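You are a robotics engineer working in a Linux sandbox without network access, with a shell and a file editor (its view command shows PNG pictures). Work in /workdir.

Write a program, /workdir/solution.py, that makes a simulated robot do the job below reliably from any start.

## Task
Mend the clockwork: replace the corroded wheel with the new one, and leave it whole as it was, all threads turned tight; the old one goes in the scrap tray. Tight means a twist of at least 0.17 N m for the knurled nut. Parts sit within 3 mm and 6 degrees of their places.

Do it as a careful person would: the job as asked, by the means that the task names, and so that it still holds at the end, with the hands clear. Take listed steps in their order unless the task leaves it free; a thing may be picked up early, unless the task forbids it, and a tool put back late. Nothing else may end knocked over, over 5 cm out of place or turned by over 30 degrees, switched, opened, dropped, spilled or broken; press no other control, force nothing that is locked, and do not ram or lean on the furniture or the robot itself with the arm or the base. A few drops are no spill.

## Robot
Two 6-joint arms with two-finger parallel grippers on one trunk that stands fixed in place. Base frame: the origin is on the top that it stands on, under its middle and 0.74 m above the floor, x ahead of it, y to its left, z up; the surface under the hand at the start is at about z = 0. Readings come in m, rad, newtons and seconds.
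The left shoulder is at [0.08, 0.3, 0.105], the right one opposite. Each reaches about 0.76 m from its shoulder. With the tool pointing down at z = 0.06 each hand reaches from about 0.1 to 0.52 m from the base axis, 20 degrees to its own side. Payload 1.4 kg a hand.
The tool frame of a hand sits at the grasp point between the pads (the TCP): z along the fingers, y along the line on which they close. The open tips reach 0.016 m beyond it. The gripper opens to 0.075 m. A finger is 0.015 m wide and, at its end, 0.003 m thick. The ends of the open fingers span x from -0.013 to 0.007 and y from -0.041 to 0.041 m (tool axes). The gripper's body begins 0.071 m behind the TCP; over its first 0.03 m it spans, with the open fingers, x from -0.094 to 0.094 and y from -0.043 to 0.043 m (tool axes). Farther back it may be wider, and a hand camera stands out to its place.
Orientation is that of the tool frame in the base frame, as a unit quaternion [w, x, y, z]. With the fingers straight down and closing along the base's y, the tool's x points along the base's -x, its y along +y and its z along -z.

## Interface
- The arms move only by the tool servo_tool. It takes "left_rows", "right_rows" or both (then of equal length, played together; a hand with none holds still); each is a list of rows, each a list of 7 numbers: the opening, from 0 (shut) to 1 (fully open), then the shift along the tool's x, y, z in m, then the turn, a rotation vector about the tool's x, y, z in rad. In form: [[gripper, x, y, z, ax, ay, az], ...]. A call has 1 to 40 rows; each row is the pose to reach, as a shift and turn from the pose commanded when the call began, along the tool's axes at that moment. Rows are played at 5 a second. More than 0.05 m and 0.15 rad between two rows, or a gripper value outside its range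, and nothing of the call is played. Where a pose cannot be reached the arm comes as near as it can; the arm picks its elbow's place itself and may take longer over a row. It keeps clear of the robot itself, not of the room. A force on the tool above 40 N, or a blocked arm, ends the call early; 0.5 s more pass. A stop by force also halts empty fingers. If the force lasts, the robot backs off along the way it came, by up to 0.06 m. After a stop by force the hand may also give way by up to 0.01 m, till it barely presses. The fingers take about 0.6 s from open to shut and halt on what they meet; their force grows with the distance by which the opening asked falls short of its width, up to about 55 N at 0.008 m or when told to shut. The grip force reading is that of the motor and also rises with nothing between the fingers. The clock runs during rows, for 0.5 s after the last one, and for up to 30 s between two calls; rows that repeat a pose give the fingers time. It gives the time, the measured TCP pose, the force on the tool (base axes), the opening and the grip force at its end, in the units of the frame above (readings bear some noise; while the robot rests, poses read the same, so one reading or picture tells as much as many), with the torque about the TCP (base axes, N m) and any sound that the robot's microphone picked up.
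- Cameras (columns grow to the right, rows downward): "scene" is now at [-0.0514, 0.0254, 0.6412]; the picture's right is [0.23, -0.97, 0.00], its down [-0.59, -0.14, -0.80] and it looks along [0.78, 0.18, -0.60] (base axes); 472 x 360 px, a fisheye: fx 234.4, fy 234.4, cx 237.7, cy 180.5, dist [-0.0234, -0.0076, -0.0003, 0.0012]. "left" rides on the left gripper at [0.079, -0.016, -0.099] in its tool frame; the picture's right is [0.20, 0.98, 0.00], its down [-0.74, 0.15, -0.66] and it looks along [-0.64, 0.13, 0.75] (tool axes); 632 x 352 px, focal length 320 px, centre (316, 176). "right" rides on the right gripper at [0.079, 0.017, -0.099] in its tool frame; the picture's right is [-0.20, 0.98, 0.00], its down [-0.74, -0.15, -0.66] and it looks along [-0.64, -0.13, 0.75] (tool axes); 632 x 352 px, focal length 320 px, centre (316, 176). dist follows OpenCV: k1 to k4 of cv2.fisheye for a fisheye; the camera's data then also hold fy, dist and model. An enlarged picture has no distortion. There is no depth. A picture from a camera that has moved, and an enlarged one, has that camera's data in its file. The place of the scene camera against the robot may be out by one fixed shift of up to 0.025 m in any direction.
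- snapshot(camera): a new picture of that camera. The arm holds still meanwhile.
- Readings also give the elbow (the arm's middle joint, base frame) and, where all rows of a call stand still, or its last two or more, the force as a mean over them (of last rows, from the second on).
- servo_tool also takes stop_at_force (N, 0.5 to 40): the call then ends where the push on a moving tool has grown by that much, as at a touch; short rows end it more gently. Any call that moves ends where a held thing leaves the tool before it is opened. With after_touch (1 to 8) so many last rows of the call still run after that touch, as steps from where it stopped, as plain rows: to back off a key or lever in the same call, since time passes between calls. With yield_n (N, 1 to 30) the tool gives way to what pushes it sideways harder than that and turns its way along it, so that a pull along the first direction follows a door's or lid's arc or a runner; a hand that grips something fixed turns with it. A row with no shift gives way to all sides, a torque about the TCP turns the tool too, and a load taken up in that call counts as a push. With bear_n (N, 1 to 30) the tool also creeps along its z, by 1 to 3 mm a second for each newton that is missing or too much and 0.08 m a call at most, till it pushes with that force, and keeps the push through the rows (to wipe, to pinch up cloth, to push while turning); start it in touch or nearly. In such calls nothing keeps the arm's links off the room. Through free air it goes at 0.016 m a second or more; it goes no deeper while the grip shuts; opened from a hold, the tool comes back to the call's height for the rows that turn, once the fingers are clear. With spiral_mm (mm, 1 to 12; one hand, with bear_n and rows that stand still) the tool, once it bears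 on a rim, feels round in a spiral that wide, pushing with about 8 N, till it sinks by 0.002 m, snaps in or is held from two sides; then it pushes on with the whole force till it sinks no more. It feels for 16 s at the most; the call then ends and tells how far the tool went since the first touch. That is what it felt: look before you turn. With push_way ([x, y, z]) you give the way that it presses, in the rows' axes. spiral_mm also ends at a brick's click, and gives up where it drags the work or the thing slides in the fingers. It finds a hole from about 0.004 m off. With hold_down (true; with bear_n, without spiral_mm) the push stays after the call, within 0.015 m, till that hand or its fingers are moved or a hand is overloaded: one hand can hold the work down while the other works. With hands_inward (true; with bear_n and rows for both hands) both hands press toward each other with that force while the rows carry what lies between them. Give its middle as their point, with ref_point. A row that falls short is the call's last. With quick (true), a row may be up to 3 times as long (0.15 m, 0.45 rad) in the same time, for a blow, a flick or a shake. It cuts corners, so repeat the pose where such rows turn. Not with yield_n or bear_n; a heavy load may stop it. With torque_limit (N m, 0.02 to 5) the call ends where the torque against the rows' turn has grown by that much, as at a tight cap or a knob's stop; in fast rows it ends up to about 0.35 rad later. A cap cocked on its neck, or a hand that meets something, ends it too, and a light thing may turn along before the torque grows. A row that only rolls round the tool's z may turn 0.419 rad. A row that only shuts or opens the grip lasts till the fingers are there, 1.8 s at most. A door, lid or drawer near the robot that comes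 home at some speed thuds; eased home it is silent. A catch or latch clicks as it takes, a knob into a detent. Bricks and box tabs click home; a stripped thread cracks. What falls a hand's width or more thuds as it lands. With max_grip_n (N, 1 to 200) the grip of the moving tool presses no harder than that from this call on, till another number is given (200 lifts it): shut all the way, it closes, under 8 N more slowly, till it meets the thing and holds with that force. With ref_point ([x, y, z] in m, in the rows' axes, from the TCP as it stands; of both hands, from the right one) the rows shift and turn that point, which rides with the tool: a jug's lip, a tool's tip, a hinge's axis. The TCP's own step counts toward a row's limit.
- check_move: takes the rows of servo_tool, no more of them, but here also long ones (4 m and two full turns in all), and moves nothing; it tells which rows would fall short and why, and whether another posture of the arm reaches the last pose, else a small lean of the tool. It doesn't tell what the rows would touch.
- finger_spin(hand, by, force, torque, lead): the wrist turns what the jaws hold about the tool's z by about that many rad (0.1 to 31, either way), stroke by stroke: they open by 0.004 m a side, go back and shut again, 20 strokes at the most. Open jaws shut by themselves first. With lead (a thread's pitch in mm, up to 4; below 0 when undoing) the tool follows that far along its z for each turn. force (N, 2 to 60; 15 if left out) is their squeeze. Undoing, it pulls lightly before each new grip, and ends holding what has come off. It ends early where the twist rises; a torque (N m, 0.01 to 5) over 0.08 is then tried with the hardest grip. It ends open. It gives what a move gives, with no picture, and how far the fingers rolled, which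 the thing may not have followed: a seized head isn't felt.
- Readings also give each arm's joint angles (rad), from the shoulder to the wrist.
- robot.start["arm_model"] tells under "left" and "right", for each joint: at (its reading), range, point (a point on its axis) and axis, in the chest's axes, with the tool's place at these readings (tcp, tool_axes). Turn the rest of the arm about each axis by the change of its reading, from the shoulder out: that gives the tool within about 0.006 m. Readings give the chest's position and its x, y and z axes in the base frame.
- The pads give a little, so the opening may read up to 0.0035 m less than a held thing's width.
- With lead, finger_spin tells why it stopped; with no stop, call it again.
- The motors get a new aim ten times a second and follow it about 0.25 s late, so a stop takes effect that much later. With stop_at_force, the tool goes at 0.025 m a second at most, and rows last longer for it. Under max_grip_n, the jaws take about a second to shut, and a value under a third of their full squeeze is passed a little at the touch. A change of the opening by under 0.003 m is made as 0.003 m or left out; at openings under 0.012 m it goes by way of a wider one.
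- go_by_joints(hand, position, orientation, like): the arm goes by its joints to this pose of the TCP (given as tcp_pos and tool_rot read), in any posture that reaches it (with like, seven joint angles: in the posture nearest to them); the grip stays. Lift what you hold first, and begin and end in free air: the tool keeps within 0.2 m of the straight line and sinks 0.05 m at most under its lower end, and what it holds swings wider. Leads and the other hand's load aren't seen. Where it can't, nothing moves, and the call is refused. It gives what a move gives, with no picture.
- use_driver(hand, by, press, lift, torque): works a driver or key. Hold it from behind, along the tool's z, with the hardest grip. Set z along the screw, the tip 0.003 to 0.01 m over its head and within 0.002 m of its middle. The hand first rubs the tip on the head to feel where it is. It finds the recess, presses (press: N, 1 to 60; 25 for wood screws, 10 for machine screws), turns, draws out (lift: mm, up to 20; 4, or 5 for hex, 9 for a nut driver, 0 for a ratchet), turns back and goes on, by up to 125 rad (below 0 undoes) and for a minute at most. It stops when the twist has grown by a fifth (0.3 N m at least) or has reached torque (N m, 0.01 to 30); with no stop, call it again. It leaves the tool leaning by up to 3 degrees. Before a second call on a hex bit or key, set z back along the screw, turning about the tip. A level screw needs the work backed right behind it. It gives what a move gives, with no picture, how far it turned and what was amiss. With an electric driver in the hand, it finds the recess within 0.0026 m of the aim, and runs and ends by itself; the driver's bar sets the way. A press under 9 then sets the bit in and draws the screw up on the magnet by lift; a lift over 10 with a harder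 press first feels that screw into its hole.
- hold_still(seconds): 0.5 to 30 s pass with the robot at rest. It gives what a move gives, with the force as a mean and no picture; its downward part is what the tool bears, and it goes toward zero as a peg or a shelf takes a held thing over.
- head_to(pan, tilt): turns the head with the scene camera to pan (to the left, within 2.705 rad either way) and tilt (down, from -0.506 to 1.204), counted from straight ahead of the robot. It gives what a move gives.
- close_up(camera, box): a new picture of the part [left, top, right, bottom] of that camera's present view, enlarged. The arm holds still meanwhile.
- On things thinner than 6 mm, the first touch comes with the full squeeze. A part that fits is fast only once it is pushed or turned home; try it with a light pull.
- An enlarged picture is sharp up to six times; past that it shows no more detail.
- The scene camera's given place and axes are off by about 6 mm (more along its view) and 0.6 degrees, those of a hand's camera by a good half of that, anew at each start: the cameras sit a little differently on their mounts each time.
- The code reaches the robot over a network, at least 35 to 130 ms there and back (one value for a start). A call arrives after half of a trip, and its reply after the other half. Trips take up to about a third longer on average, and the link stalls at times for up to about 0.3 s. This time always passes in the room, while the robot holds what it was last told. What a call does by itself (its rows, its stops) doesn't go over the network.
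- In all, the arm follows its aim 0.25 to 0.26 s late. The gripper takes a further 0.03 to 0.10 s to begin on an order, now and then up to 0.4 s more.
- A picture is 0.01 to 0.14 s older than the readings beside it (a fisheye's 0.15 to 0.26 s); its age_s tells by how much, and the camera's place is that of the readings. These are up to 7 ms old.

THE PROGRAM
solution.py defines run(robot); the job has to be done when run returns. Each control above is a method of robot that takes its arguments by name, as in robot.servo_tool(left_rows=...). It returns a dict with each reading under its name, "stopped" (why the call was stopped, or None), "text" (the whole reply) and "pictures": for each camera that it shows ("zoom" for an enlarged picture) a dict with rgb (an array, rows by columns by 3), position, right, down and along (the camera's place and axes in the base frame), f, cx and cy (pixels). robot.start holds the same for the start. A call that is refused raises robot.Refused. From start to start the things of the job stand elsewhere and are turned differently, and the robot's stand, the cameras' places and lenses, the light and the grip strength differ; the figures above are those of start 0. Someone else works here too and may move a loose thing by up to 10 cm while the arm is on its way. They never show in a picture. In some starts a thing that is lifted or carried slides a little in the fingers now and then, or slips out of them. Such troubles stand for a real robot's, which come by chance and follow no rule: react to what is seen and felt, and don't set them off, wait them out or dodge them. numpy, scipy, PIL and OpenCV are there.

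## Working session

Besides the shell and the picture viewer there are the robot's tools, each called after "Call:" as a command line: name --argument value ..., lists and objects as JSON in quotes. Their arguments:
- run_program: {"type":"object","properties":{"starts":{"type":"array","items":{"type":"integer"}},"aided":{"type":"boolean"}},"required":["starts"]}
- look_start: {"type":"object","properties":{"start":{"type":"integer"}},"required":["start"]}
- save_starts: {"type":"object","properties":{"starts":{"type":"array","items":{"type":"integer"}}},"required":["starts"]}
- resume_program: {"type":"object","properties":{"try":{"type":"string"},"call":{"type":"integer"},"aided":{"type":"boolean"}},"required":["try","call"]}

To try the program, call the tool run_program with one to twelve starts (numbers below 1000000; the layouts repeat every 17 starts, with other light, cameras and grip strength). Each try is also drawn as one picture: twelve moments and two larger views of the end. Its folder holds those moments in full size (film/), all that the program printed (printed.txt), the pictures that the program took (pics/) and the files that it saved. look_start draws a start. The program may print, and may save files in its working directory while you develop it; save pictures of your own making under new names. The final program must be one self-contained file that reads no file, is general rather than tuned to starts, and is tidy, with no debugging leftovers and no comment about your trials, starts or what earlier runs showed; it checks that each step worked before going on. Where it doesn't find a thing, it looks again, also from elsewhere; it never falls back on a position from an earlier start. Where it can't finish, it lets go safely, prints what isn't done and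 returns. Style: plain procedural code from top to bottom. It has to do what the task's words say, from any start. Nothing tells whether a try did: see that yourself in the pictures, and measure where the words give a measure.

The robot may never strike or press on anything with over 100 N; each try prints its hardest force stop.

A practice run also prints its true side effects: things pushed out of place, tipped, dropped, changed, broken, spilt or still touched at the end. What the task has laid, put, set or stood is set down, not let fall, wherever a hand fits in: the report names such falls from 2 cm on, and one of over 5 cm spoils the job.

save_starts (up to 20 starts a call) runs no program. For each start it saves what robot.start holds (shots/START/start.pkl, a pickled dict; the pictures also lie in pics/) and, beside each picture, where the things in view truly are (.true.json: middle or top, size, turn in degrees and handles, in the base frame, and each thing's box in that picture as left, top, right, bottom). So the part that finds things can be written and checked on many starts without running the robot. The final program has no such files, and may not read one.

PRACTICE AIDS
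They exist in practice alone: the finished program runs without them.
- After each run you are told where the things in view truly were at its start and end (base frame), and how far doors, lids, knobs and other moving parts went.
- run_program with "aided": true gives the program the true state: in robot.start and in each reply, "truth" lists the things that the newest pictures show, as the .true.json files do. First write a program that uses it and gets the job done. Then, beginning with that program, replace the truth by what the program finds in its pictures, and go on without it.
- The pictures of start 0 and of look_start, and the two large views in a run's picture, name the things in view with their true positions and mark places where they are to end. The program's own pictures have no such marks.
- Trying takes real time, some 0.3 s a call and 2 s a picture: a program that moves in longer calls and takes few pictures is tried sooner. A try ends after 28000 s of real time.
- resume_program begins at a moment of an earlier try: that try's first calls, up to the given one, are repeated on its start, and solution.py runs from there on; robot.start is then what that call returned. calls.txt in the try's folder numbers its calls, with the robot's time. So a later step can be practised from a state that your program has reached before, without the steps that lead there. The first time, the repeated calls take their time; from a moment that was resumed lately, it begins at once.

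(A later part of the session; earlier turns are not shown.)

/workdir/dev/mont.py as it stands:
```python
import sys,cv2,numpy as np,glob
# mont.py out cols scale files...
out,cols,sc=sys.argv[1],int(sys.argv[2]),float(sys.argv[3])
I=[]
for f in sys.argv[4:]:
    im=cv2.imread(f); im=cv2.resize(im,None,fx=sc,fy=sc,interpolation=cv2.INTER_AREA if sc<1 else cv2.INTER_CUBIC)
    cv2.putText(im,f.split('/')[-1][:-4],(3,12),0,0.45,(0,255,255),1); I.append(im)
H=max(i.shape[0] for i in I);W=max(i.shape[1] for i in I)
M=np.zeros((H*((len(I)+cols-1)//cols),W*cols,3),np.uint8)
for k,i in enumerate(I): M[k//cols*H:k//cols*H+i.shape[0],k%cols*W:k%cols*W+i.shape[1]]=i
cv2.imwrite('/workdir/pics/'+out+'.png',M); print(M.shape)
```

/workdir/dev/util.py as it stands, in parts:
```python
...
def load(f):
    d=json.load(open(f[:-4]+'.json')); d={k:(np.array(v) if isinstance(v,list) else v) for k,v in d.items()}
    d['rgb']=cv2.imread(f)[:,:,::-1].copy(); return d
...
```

View /workdir/start0/pics/000_scene.png

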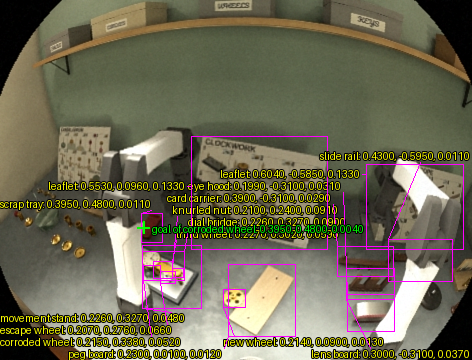

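```bash
cd /workdir/dev; R=../runs/014_start24; python3 mont.py m 3 0.6 $R/p004.png $R/p005.png $R/p007.png $R/p016.png $R/p020.png $R/p021.png $R/p034.png $R/p038.png $R/p039.png $R/p045.png $R/p048.png $R/p052.png; grep -v "^\S* \S* turns" $R/trace.txt | cut -c1-190 | sed -n 1,70p
```

```text
(844, 1137, 3)
[0 0s] left 0.7827017897723809
[0 0s] right 0.8945044221546935
[12 9s] nut 1 left 0.0 -2.597977527456154 1.4020224725438468
[14 16s] v001 stand left s 0.69 n 418 d [13.8 -6.2  2.7] [ 0.4 -3.   1. ]
[16 22s] v002 stand left s 0.66 n 432 d [0.8 0.5 1.1] [-0.   0.3 -0.1]
[18 25s] v003 stand left s 0.56 n 393 d [-0.5 -0.9  0.1] [-0.1 -0.5  0.1]
[18 25s] at nut left stand-frame [-89.9  -0.2 104.6] lag [-1.3  1.   1.2] tilt [0.5 0.1] q6 -1.28 F [ 0.6 -0.5  0.9] M [ 0.02  0.   -0.01] w 0.037
[29 82s] pull left stand-frame [-86.9  -1.2 113.8] lag [-1.1  1.2 -3.9] tilt [-0.5  0.7] q6 1.87 F [ 0.   0.2 -1.4] M [ 0.   -0.01 -0.03] w 0.0235
[32 89s] pull left stand-frame [-89.7  -2.  110.1] lag [-1.   4.1 -7.6] tilt [0.2 1.2] q6 1.84 F [-0.6 -1.3 -1.4] M [ 0.07 -0.11 -0.03] w 0.0234
[35 96s] pull left stand-frame [-86.1  -0.9 115. ] lag [-1.1  0.4 -2.6] tilt [-0.2  0.1] q6 1.87 F [-1.8  2.1 -2.8] M [-0.01 -0.02 -0.04] w 0.0237
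[38 98s] p004 held nut 1 0.03
[39 98s] p005 held nut 1 None
[39 98s] park nut 1 [0.2696 0.2568 0.    ] -11.651381229880336
[41 102s] low left stand-frame [-183.   -22.2   31.2] lag [1.2 2.2 0.7] tilt [0.4 0.1] q6 0.02 F [0.2 1.3 0.7] M [0.01 0.   0.  ] w 0.0237
[42 103s] down left stand-frame [-182.8  -22.5   17.1] lag [0.8 2.  2.6] tilt [0.4 0.2] q6 0.03 F [ 1.4 -0.2  4.7] M [ 0.07 -0.03  0.04] w 0.0237
[45 104s] p006 parked nut 1 0.03
[46 104s] p007 parked nut 1 None
[46 104s] nut 2 right 0.0 -0.9080675307044874 3.0919324692955135
[50 113s] v008 stand right s 0.72 n 430 d [11.6  3.6  0.8] [-0.3 -1.8 -0.8]
[52 117s] v009 stand right s 0.70 n 269 d [ 0.7 -0.3 -1.2] [ 0.5 -0.5  0.2]
[54 120s] v010 stand right s 0.73 n 223 d [-0.3 -1.8  0.4] [-0.1  0.2  0.4]
[54 120s] at nut right stand-frame [ 88.5   0.6 101. ] lag [ 0.6 -0.6 -2.1] tilt [ 0.1 -0.1] q6 1.37 F [1.4 0.2 1.7] M [0.05 0.03 0.01] w 0.037
[65 177s] pull right stand-frame [ 87.9   1.2 115.2] lag [-0.9 -0.2 -2.2] tilt [-0.4 -0.4] q6 -1.88 F [-0.3 -0.1 -1.5] M [ 0.   -0.02  0.  ] w 0.0234
[68 178s] p011 held nut 2 0.03
[69 178s] p012 held nut 2 None
[69 178s] park nut 2 [ 0.212  -0.0888  0.    ] 54.27542480110498
[71 183s] low right stand-frame [168.   20.6  30.5] lag [-0.9 -0.2 -0.1] tilt [0.2 0.1] q6 0.69 F [ 0.3 -0.2  1.5] M [-0.01  0.06  0.03] w 0.0234
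[72 184s] down right stand-frame [167.7  22.1  18.2] lag [ 0.7 -0.3  3.7] tilt [0.2 0.1] q6 0.69 F [-1.7 -1.   3.2] M [-0.01 -0.02 -0.02] w 0.0234
[75 186s] p013 parked nut 2 0.03
[76 186s] p014 parked nut 2 None
[80 195s] v015 stand left s 0.72 n 336 d [ 0.4  0.1 -1.3] [0.5 0.2 0.1]
[81 195s] p016 over bridge 0.07
[83 196s] v017 stand left s 0.67 n 316 d [-0.4 -0.2 -0.6] [-0.  -0.1 -0.1]
[84 198s] at bridge left stand-frame [  0.3  -1.9 104.3] lag [1.  0.1 2.4] tilt [-0.1  0. ] q6 0.57 F [ 0.7 -0.5  0.2] M [0.   0.04 0.03] w 0.0675
[85 198s] p018 at bridge 0.06
[86 200s] shut left stand-frame [  0.5  -2.2 104.2] lag [ 0.6 -0.   2.3] tilt [ 0.1 -0. ] q6 0.58 F [-0.1  2.1  0.1] M [-0.04  0.03 -0.01] w 0.0528
[87 201s] lifted left stand-frame [  0.2  -1.8 119.3] lag [ 0.2 -0.3 -3.9] tilt [-0.1  0.1] q6 0.58 F [-0.2  1.  -1.9] M [-0.04  0.02 -0.02] w 0.0528
[88 201s] v019 stand left s 0.63 n 172 d [ 0.1 -0.7  0.7] [-0.1 -0.1 -0.1]
[90 202s] p020 held bridge 0.06
[91 202s] p021 held bridge None
[91 202s] park bridge [0.26   0.3432 0.    ] -135.1012313766926
[93 206s] low left stand-frame [-261.6  -57.    36.1] lag [-0.7 -0.1  2.2] tilt [0.2 0.2] q6 -0.83 F [0.  0.1 1.4] M [0.02 0.02 0.02] w 0.0528
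[94 208s] down left stand-frame [-261.3  -57.1   21.1] lag [-0.9 -0.3  3.1] tilt [0.1 0.2] q6 -0.83 F [ 0.8 -0.1  4.2] M [-0.28  0.42  0.  ] w 0.0528
[97 210s] p022 parked bridge 0.0648
[98 210s] p023 parked bridge None
[101 213s] v024 stand left s 0.74 n 307 d [ 0.5  0.5 -0.1] [0.1 0.1 0.1]
[102 213s] p025 over escape 0.07
[104 215s] v026 stand left s 0.73 n 284 d [-0.5 -0.3 -0.2] [0.  0.  0.1]
[107 217s] at escape left stand-frame [ 55.3 -10.3  80.8] lag [ 0.1 -1.9  9.9] tilt [ 0.5 -1.3] q6 1.51 F [ 0.2 -1.7  6.6] M [ 0.12 -0.04  0.02] w 0.0269
[108 217s] p027 at escape 0.06
[109 218s] shut left stand-frame [ 55.  -11.3  80.5] lag [-0.7 -1.4  9.6] tilt [ 0.1 -1.3] q6 1.50 F [-0.3 -0.8  5. ] M [ 0.13  0.01 -0.01] w 0.0126
[110 220s] lifted left stand-frame [ 55.6 -12.  117.4] lag [-1.7 -0.2 -0.6] tilt [-0.6 -0.1] q6 1.51 F [ 1.   0.9 -1.8] M [ 0.    0.02 -0.02] w 0.0126
[111 220s] v028 stand left s 0.84 n 236 d [ 0.8 -0.6  0.4] [ 0.   0.  -0.2]
[113 221s] p029 held escape 0.06
[114 221s] p030 held escape None
[114 221s] park escape [0.116  0.1128 0.    ] -73.37379049956849
[116 225s] low left stand-frame [  -0.1 -126.    38. ] lag [ 0.7 -1.   1. ] tilt [ 0.3 -0.1] q6 -0.26 F [-0.5 -3.   1.1] M [0.01 0.04 0.02] w 0.0126
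[117 227s] down left stand-frame [   0.6 -125.8   28.7] lag [ 0.7 -1.7  7.8] tilt [ 0.2 -0.1] q6 -0.26 F [-1.3 -1.4  9.4] M [0.04 0.02 0.  ] w 0.0126
[120 228s] p031 parked escape 0.0504
[121 228s] p032 parked escape None
[124 231s] v033 stand left s 0.66 n 281 d [1.  1.  0.3] [-0.1  0.3  0. ]
[125 231s] p034 over third 0.07
[127 234s] v035 stand left s 0.60 n 275 d [-0.9  0.9 -0.3] [ 0.  -0.2  0.2]
[130 237s] at third left stand-frame [22.7  3.5 73.3] lag [-5.1 -1.6  8.3] tilt [-0.1 -0.6] q6 0.05 F [-0.1 -2.5  7.5] M [ 0.1  -0.04  0.05] w 0.0267
[131 237s] p036 at third 0.06
[132 238s] shut left stand-frame [21.8  3.8 73.3] lag [-4.5 -0.8  8.3] tilt [-0.3 -0.4] q6 0.05 F [-1.6  0.4  4.8] M [ 0.04 -0.05  0.03] w 0.0126
[133 240s] lifted left stand-frame [ 21.9   3.3 115.1] lag [-1.6  0.4 -2.9] tilt [-0.5  0.1] q6 0.05 F [ 0.2  0.5 -1.7] M [-0.02  0.05 -0.03] w 0.0126
[134 240s] v037 stand left s 0.65 n 241 d [-0.3 -0.9  0.7] [-0.1 -0.2 -0.5]
[136 242s] p038 held third 0.06
[137 242s] p039 held third None
```

View /workdir/pics/m.png

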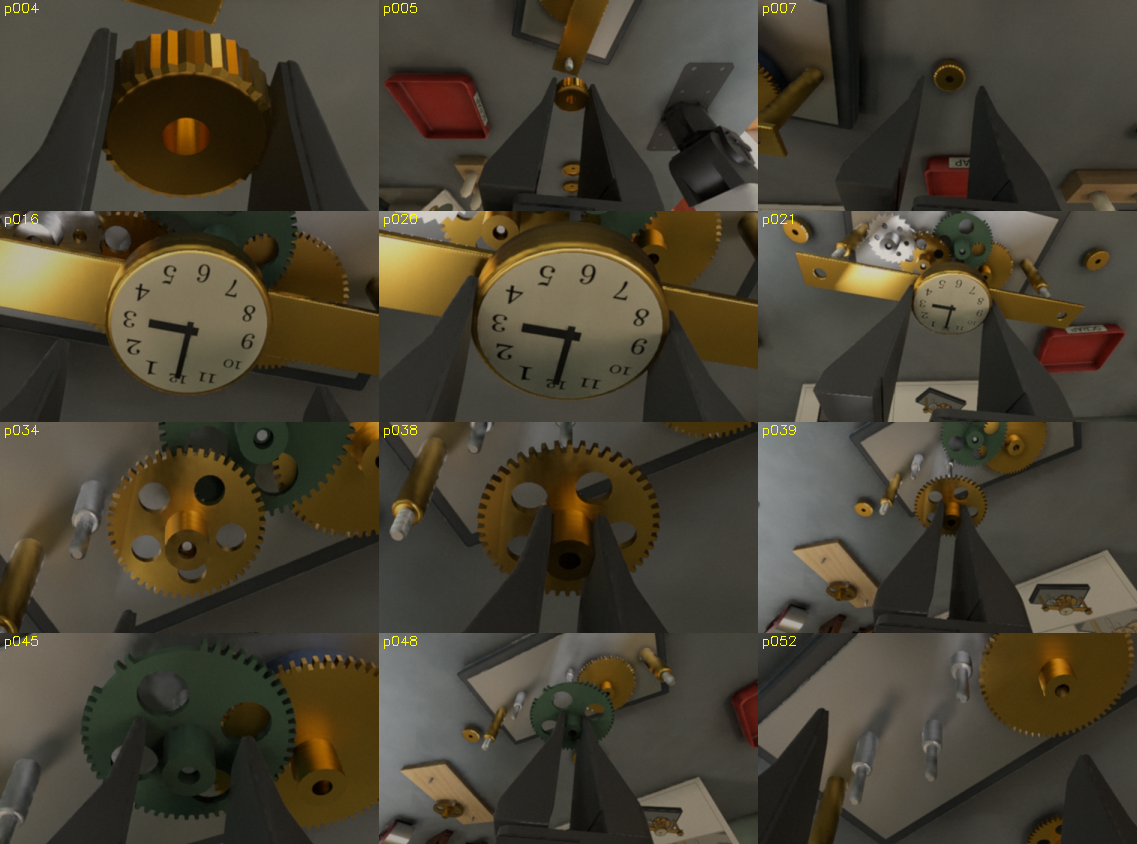

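```bash
cd /workdir/dev; cat e7.py e8.py; echo ----; cut -c1-200 ../runs/011_start7/trace.txt | head -50; python3 - <<'E'
import json,glob
for s in range(17):
    T={}
    for f in glob.glob(f'/workdir/shots/{s}/pics/*.true.json'):
        for t in json.load(open(f))['things']: T.setdefault(t['name'],t)
    w=T.get('new wheel'); c=T['movement stand']; t=T.get('scrap tray')
    print(s,'stand',c['centre'][:2],c['yaw'],'wheel',w and (w['centre'],w['tilt'],w['foot_top_z']),'tray',t and t['centre'][:2])
E
```

```text
def arc(h, p0, p1, y0, y1, rate=0.42):
    n = int(np.ceil(abs(y1 - y0) / rate))
    return [forward(h, joints_for(h, pointing(p0 + (p1 - p0) * i / n, y0 + (y1 - y0) * i / n)))[0] for i in range(1, n + 1)]


def main(robot):
    restore("/workdir/runs/009_start7/ck_13_off.pkl")
    h = "left"; S = WORLD["stand"]
    p = apply(S, (-0.088, 0, 0.1035)); d = p - ARM[h]["point"][0]; b = np.arctan2(d[1], d[0]); y = b - 1.0
    Z = np.array([0, 0, 1.0]); A = 2.05
    move(robot, h, pointing(p + Z * 0.014, y)); sight_stand(h, look(robot, h)); state(h)
    for k in range(2):
        e = p + Z * 0.014 - true_tool(h)[:3, 3]
        play(robot, h, [frame(e) @ ARM[h]["aim"]]); state(h)
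    for k in range(6):
        play(robot, h, [frame(-Z * 0.002) @ ARM[h]["aim"]]); state(h, "down")
    p = p + Z * 0.006
    fw = arc(h, p - Z * 0.003, p - Z * 0.003, y, b - A); play(robot, h, fw, quick=True); y = b - A; turns = 1.05 / 6.283; state(h, "first")
    for k in range(10):
        back = arc(h, p, p, y, b + A); p1 = p - Z * 0.001 * 2 * A / 6.283
        fw = arc(h, p - Z * 0.001, p1 - Z * 0.001, b + A, b - A)
        poses = [back[0] @ np.eye(4)][:0] + [ARM[h]["aim"]] + back + [back[-1]] * 2 + fw
        grips = [0.034 / 0.075] * (len(back) + 2) + [0.0225 / 0.075] * (len(fw) + 1)
        r = play(robot, h, poses, grips, quick=True, torque_limit=0.15) if k > 6 else play(robot, h, poses, grips, quick=True)
        p = p1; turns += 2 * A / 6.283
        state(h, "turns %.2f grip %.1f" % (turns, r["left_grasp_force"]))
        if r["stopped"] or abs(ARM[h]["moment"][2]) > 0.15: break
    checkpoint("seated")
    set_grip(robot, h, 0.034); look(robot, h, p - Z * 0.01, 0.04)
    swing(robot, h, pointing(p, b + 0.5)); set_grip(robot, h, 0)
    for k in range(1, 22):
        r = move(robot, h, pointing(p, b + 0.5 - 0.04 * k))
        say(k, "yawlag %.3f" % rotvec((ARM[h]["read"] @ inv(ARM[h]["aim"]))[:3, :3])[2], ARM[h]["moment"], ARM[h]["force"], r["left_grasp_force"])
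    set_grip(robot, h, 0.034); sight_stand(h, look(robot, h))


def main(robot):
    restore("/workdir/runs/010_start7/ck_21_seated.pkl")
    h = "left"; S = WORLD["stand"]
    p = apply(S, (-0.088, 0, 0.1040)); d = p - ARM[h]["point"][0]; b = np.arctan2(d[1], d[0])
    def nut():
        r = robot.snapshot(camera=h)
        return [(t["name"][:5], t["centre"], t["yaw"]) for t in r["truth"] if t["name"] in ("knurled nut", "movement stand") and t["centre"][1] > 0.05]
    set_grip(robot, h, 0.034); say(nut())
    swing(robot, h, pointing(p, b + 1.0)); say(nut()); set_grip(robot, h, 0); say(nut())
    y = b + 1.0
    for k, s in enumerate([-0.03] * 6 + [-0.1] * 12 + [0.04] * 12):
        y += s
        r = move(robot, h, pointing(p, y))
        W = true_tool(h)
        say(k, "toolyaw %.1f lag %.3f" % (np.degrees(np.arctan2(-W[0, 1], W[1, 1])), rotvec((ARM[h]["read"] @ inv(ARM[h]["aim"]))[:3, :3])[2]), ARM[h]["moment"], ARM[h]["force"], nut())
    set_grip(robot, h, 0.034)
----
[2 184s] [('movem', [0.23, 0.073, 0.048], -108.0), ('knurl', [0.257, 0.157, 0.091], 142.0)]
[4 188s] [('movem', [0.23, 0.073, 0.048], -108.0), ('knurl', [0.257, 0.157, 0.091], 142.0)]
[6 189s] [('movem', [0.23, 0.073, 0.048], -108.0), ('knurl', [0.257, 0.157, 0.091], 142.0)]
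[8 190s] 0 toolyaw 20.6 lag 0.018 [0.05 0.01 0.12] [ 0.3 -0.9  0.5] [('movem', [0.23, 0.073, 0.048], -108.0), ('knurl', [0.257, 0.157, 0.091], 142.0)]
[10 190s] 1 toolyaw 20.0 lag 0.037 [0.35 0.08 0.17] [ 0.4 -1.   0.5] [('movem', [0.23, 0.073, 0.048], -108.0), ('knurl', [0.257, 0.157, 0.091], 141.0)]
[12 191s] 2 toolyaw 18.3 lag 0.037 [0.28 0.08 0.36] [ 2.2 -3.3  0.7] [('movem', [0.23, 0.073, 0.048], -108.0), ('knurl', [0.257, 0.157, 0.091], 140.0)]
[14 192s] 3 toolyaw 16.7 lag 0.040 [-0.34 -0.15  0.28] [-4.2  2.6  0.1] [('movem', [0.23, 0.073, 0.048], -108.0), ('knurl', [0.257, 0.157, 0.091], 139.0)]
[16 193s] 4 toolyaw 15.0 lag 0.040 [0.35 0.17 0.25] [-0.5 -1.  -0.8] [('movem', [0.23, 0.073, 0.048], -108.0), ('knurl', [0.257, 0.157, 0.091], 137.0)]
[18 194s] 5 toolyaw 13.4 lag 0.042 [0.25 0.11 0.37] [ 1.1 -3.3 -0.5] [('movem', [0.23, 0.073, 0.048], -108.0), ('knurl', [0.257, 0.157, 0.091], 136.0)]
[20 195s] 6 toolyaw 8.3 lag 0.053 [-0.27  0.02  0.4 ] [-3.7  2.8 -0.1] [('movem', [0.23, 0.073, 0.048], -108.0), ('knurl', [0.257, 0.157, 0.091], 132.0)]
[22 196s] 7 toolyaw 3.1 lag 0.063 [0.18 0.08 0.43] [ 0.3 -1.1 -0.1] [('movem', [0.23, 0.073, 0.048], -108.0), ('knurl', [0.257, 0.157, 0.091], 128.0)]
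[24 196s] 8 toolyaw -2.2 lag 0.069 [0.15 0.1  0.51] [-0.3  0.3 -0.5] [('movem', [0.23, 0.073, 0.048], -108.0), ('knurl', [0.257, 0.157, 0.091], 124.0)]
[26 197s] 9 toolyaw -8.1 lag 0.067 [ 0.26 -0.04  0.52] [ 0.4 -3.3  0.5] [('movem', [0.23, 0.073, 0.048], -108.0), ('knurl', [0.257, 0.157, 0.091], 124.0)]
[28 198s] 10 toolyaw -15.2 lag 0.043 [ 0.23 -0.03  0.36] [ 1.3 -3.4 -0.1] [('movem', [0.23, 0.073, 0.048], -108.0), ('knurl', [0.257, 0.157, 0.091], 124.0)]
[30 199s] 11 toolyaw -21.5 lag 0.033 [ 0.07 -0.01  0.26] [-1.1 -0.3  0. ] [('movem', [0.23, 0.073, 0.048], -108.0), ('knurl', [0.257, 0.157, 0.091], 124.0)]
[32 200s] 12 toolyaw -25.9 lag 0.056 [ 0.2  -0.21  0.43] [-4.6  1.   0.8] [('movem', [0.23, 0.073, 0.048], -108.0), ('knurl', [0.257, 0.157, 0.091], 124.0)]
[34 200s] 13 toolyaw -31.3 lag 0.061 [ 0.1  -0.05  0.5 ] [-2.6 -0.1 -0.4] [('movem', [0.23, 0.073, 0.048], -108.0), ('knurl', [0.257, 0.157, 0.091], 123.0)]
[36 201s] 14 toolyaw -38.0 lag 0.045 [ 0.13 -0.06  0.42] [ 2.  -4.3 -0.1] [('movem', [0.23, 0.073, 0.048], -108.0), ('knurl', [0.257, 0.157, 0.091], 123.0)]
[38 202s] 15 toolyaw -43.6 lag 0.047 [ 0.03 -0.06  0.45] [-2.5  1.4 -0.7] [('movem', [0.23, 0.073, 0.048], -108.0), ('knurl', [0.257, 0.157, 0.091], 123.0)]
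[40 203s] 16 toolyaw -48.3 lag 0.065 [-0.07 -0.05  0.56] [-3.1  0.9 -0.4] [('movem', [0.23, 0.073, 0.048], -108.0), ('knurl', [0.257, 0.157, 0.091], 123.0)]
[42 204s] 17 toolyaw -54.3 lag 0.061 [ 0.14 -0.23  0.53] [ 1.4 -2.9  1.2] [('movem', [0.23, 0.073, 0.048], -108.0), ('knurl', [0.257, 0.157, 0.091], 122.0)]
[44 205s] 18 toolyaw -54.3 lag 0.021 [-0.03 -0.03  0.18] [-0.7  0.   0.4] [('movem', [0.23, 0.073, 0.048], -108.0), ('knurl', [0.257, 0.157, 0.091], 122.0)]
[46 206s] 19 toolyaw -53.9 lag -0.013 [-0.04  0.12 -0.02] [ 0.7 -0.6  0.5] [('movem', [0.23, 0.073, 0.048], -108.0), ('knurl', [0.257, 0.157, 0.091], 122.0)]
[48 206s] 20 toolyaw -53.1 lag -0.039 [ 0.16 -0.11 -0.26] [ 1.5 -2.3  1.6] [('movem', [0.23, 0.073, 0.048], -108.0), ('knurl', [0.257, 0.157, 0.091], 122.0)]
[50 207s] 21 toolyaw -50.7 lag -0.037 [-0.07  0.1  -0.19] [ 1.6 -1.3  0.4] [('movem', [0.23, 0.073, 0.048], -108.0), ('knurl', [0.257, 0.157, 0.091], 123.0)]
[52 208s] 22 toolyaw -48.2 lag -0.034 [-0.07 -0.04 -0.27] [-3.5  3.   0.5] [('movem', [0.23, 0.073, 0.048], -108.0), ('knurl', [0.257, 0.157, 0.091], 123.0)]
[54 209s] 23 toolyaw -46.5 lag -0.043 [ 0.03  0.1  -0.19] [ 0.2 -1.4  1.2] [('movem', [0.23, 0.073, 0.048], -108.0), ('knurl', [0.257, 0.157, 0.091], 123.0)]
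[56 210s] 24 toolyaw -44.5 lag -0.049 [-0.07  0.   -0.36] [ 1.  -1.2  1.7] [('movem', [0.23, 0.073, 0.048], -108.0), ('knurl', [0.257, 0.157, 0.091], 123.0)]
[58 211s] 25 toolyaw -42.8 lag -0.058 [-0.07  0.09 -0.35] [ 1.1 -1.3  0.9] [('movem', [0.23, 0.073, 0.048], -108.0), ('knurl', [0.257, 0.157, 0.091], 123.0)]
[60 212s] 26 toolyaw -41.0 lag -0.067 [ 0.09 -0.08 -0.49] [-0.3 -2.2 -0.2] [('movem', [0.23, 0.073, 0.048], -108.0), ('knurl', [0.257, 0.157, 0.091], 124.0)]
[62 212s] 27 toolyaw -38.5 lag -0.064 [-0.19  0.15 -0.51] [-2.1  3.  -1. ] [('movem', [0.23, 0.073, 0.048], -108.0), ('knurl', [0.257, 0.157, 0.091], 125.0)]
[64 213s] 28 toolyaw -35.8 lag -0.056 [ 0.1  -0.07 -0.42] [-1.3 -0.5  0.2] [('movem', [0.23, 0.073, 0.048], -108.0), ('knurl', [0.257, 0.157, 0.091], 128.0)]
[66 214s] 29 toolyaw -33.2 lag -0.052 [ 0.09 -0.11 -0.33] [-1.  -1.1  0.2] [('movem', [0.23, 0.073, 0.048], -108.0), ('knurl', [0.257, 0.157, 0.091], 130.0)]
0 stand [0.226, 0.327] -100.0 wheel ([0.214, 0.09, 0.013], 8, [-0.004, 0.031]) tray [0.395, 0.48]
1 stand [0.367, 0.141] -86.0 wheel ([0.198, -0.023, 0.013], 0, [0.0, 0.025]) tray [0.445, 0.38]
2 stand [0.387, 0.112] -46.0 wheel ([0.081, -0.16, 0.013], 0, [0.0, 0.025]) tray [0.445, 0.43]
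3 stand [0.265, -0.02] -122.0 wheel ([0.346, -0.207, 0.013], 0, [0.0, 0.025]) tray [0.395, 0.23]
4 stand [0.328, 0.098] -90.0 wheel ([0.11, -0.069, 0.013], 0, [0.0, 0.025]) tray [0.395, 0.43]
5 stand [0.275, 0.239] -112.0 wheel ([0.168, 0.002, 0.013], 0, [0.0, 0.025]) tray [0.445, 0.53]
6 stand [0.3, -0.017] -82.0 wheel ([0.176, -0.239, 0.014], 14, [-0.009, 0.036]) tray [0.445, 0.28]
7 stand [0.23, 0.073] -108.0 wheel ([0.283, -0.309, 0.025], 0, [0.012, 0.037]) tray [0.445, 0.28]
8 stand [0.251, -0.053] -8.0 wheel ([0.302, -0.279, 0.013], 0, [0.0, 0.025]) tray [0.445, 0.18]
9 stand [0.286, 0.308] -94.0 wheel ([0.258, -0.007, 0.014], 14, [-0.007, 0.034]) tray [0.445, 0.53]
10 stand [0.265, 0.042] -51.0 wheel ([0.243, -0.364, 0.013], 0, [0.0, 0.025]) tray [0.445, 0.28]
11 stand [0.263, 0.078] -147.0 wheel ([0.134, -0.148, 0.013], 0, [0.0, 0.025]) tray [0.341, 0.293]
12 stand [0.278, -0.018] -81.0 wheel ([0.372, -0.224, 0.014], 12, [-0.007, 0.034]) tray [0.445, 0.28]
13 stand [0.414, 0.149] -88.0 wheel ([0.225, 0.278, 0.013], 0, [0.0, 0.025]) tray [0.445, 0.53]
14 stand [0.358, 0.195] -62.0 wheel ([0.153, 0.037, 0.013], 0, [0.0, 0.025]) tray [0.395, 0.43]
15 stand [0.203, 0.06] -21.0 wheel ([0.191, -0.094, 0.013], 0, [0.0, 0.025]) tray [0.445, 0.28]
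16 stand [0.21, 0.01] -84.0 wheel ([0.222, -0.31, 0.025], 0, [0.012, 0.037]) tray [0.445, 0.28]
```

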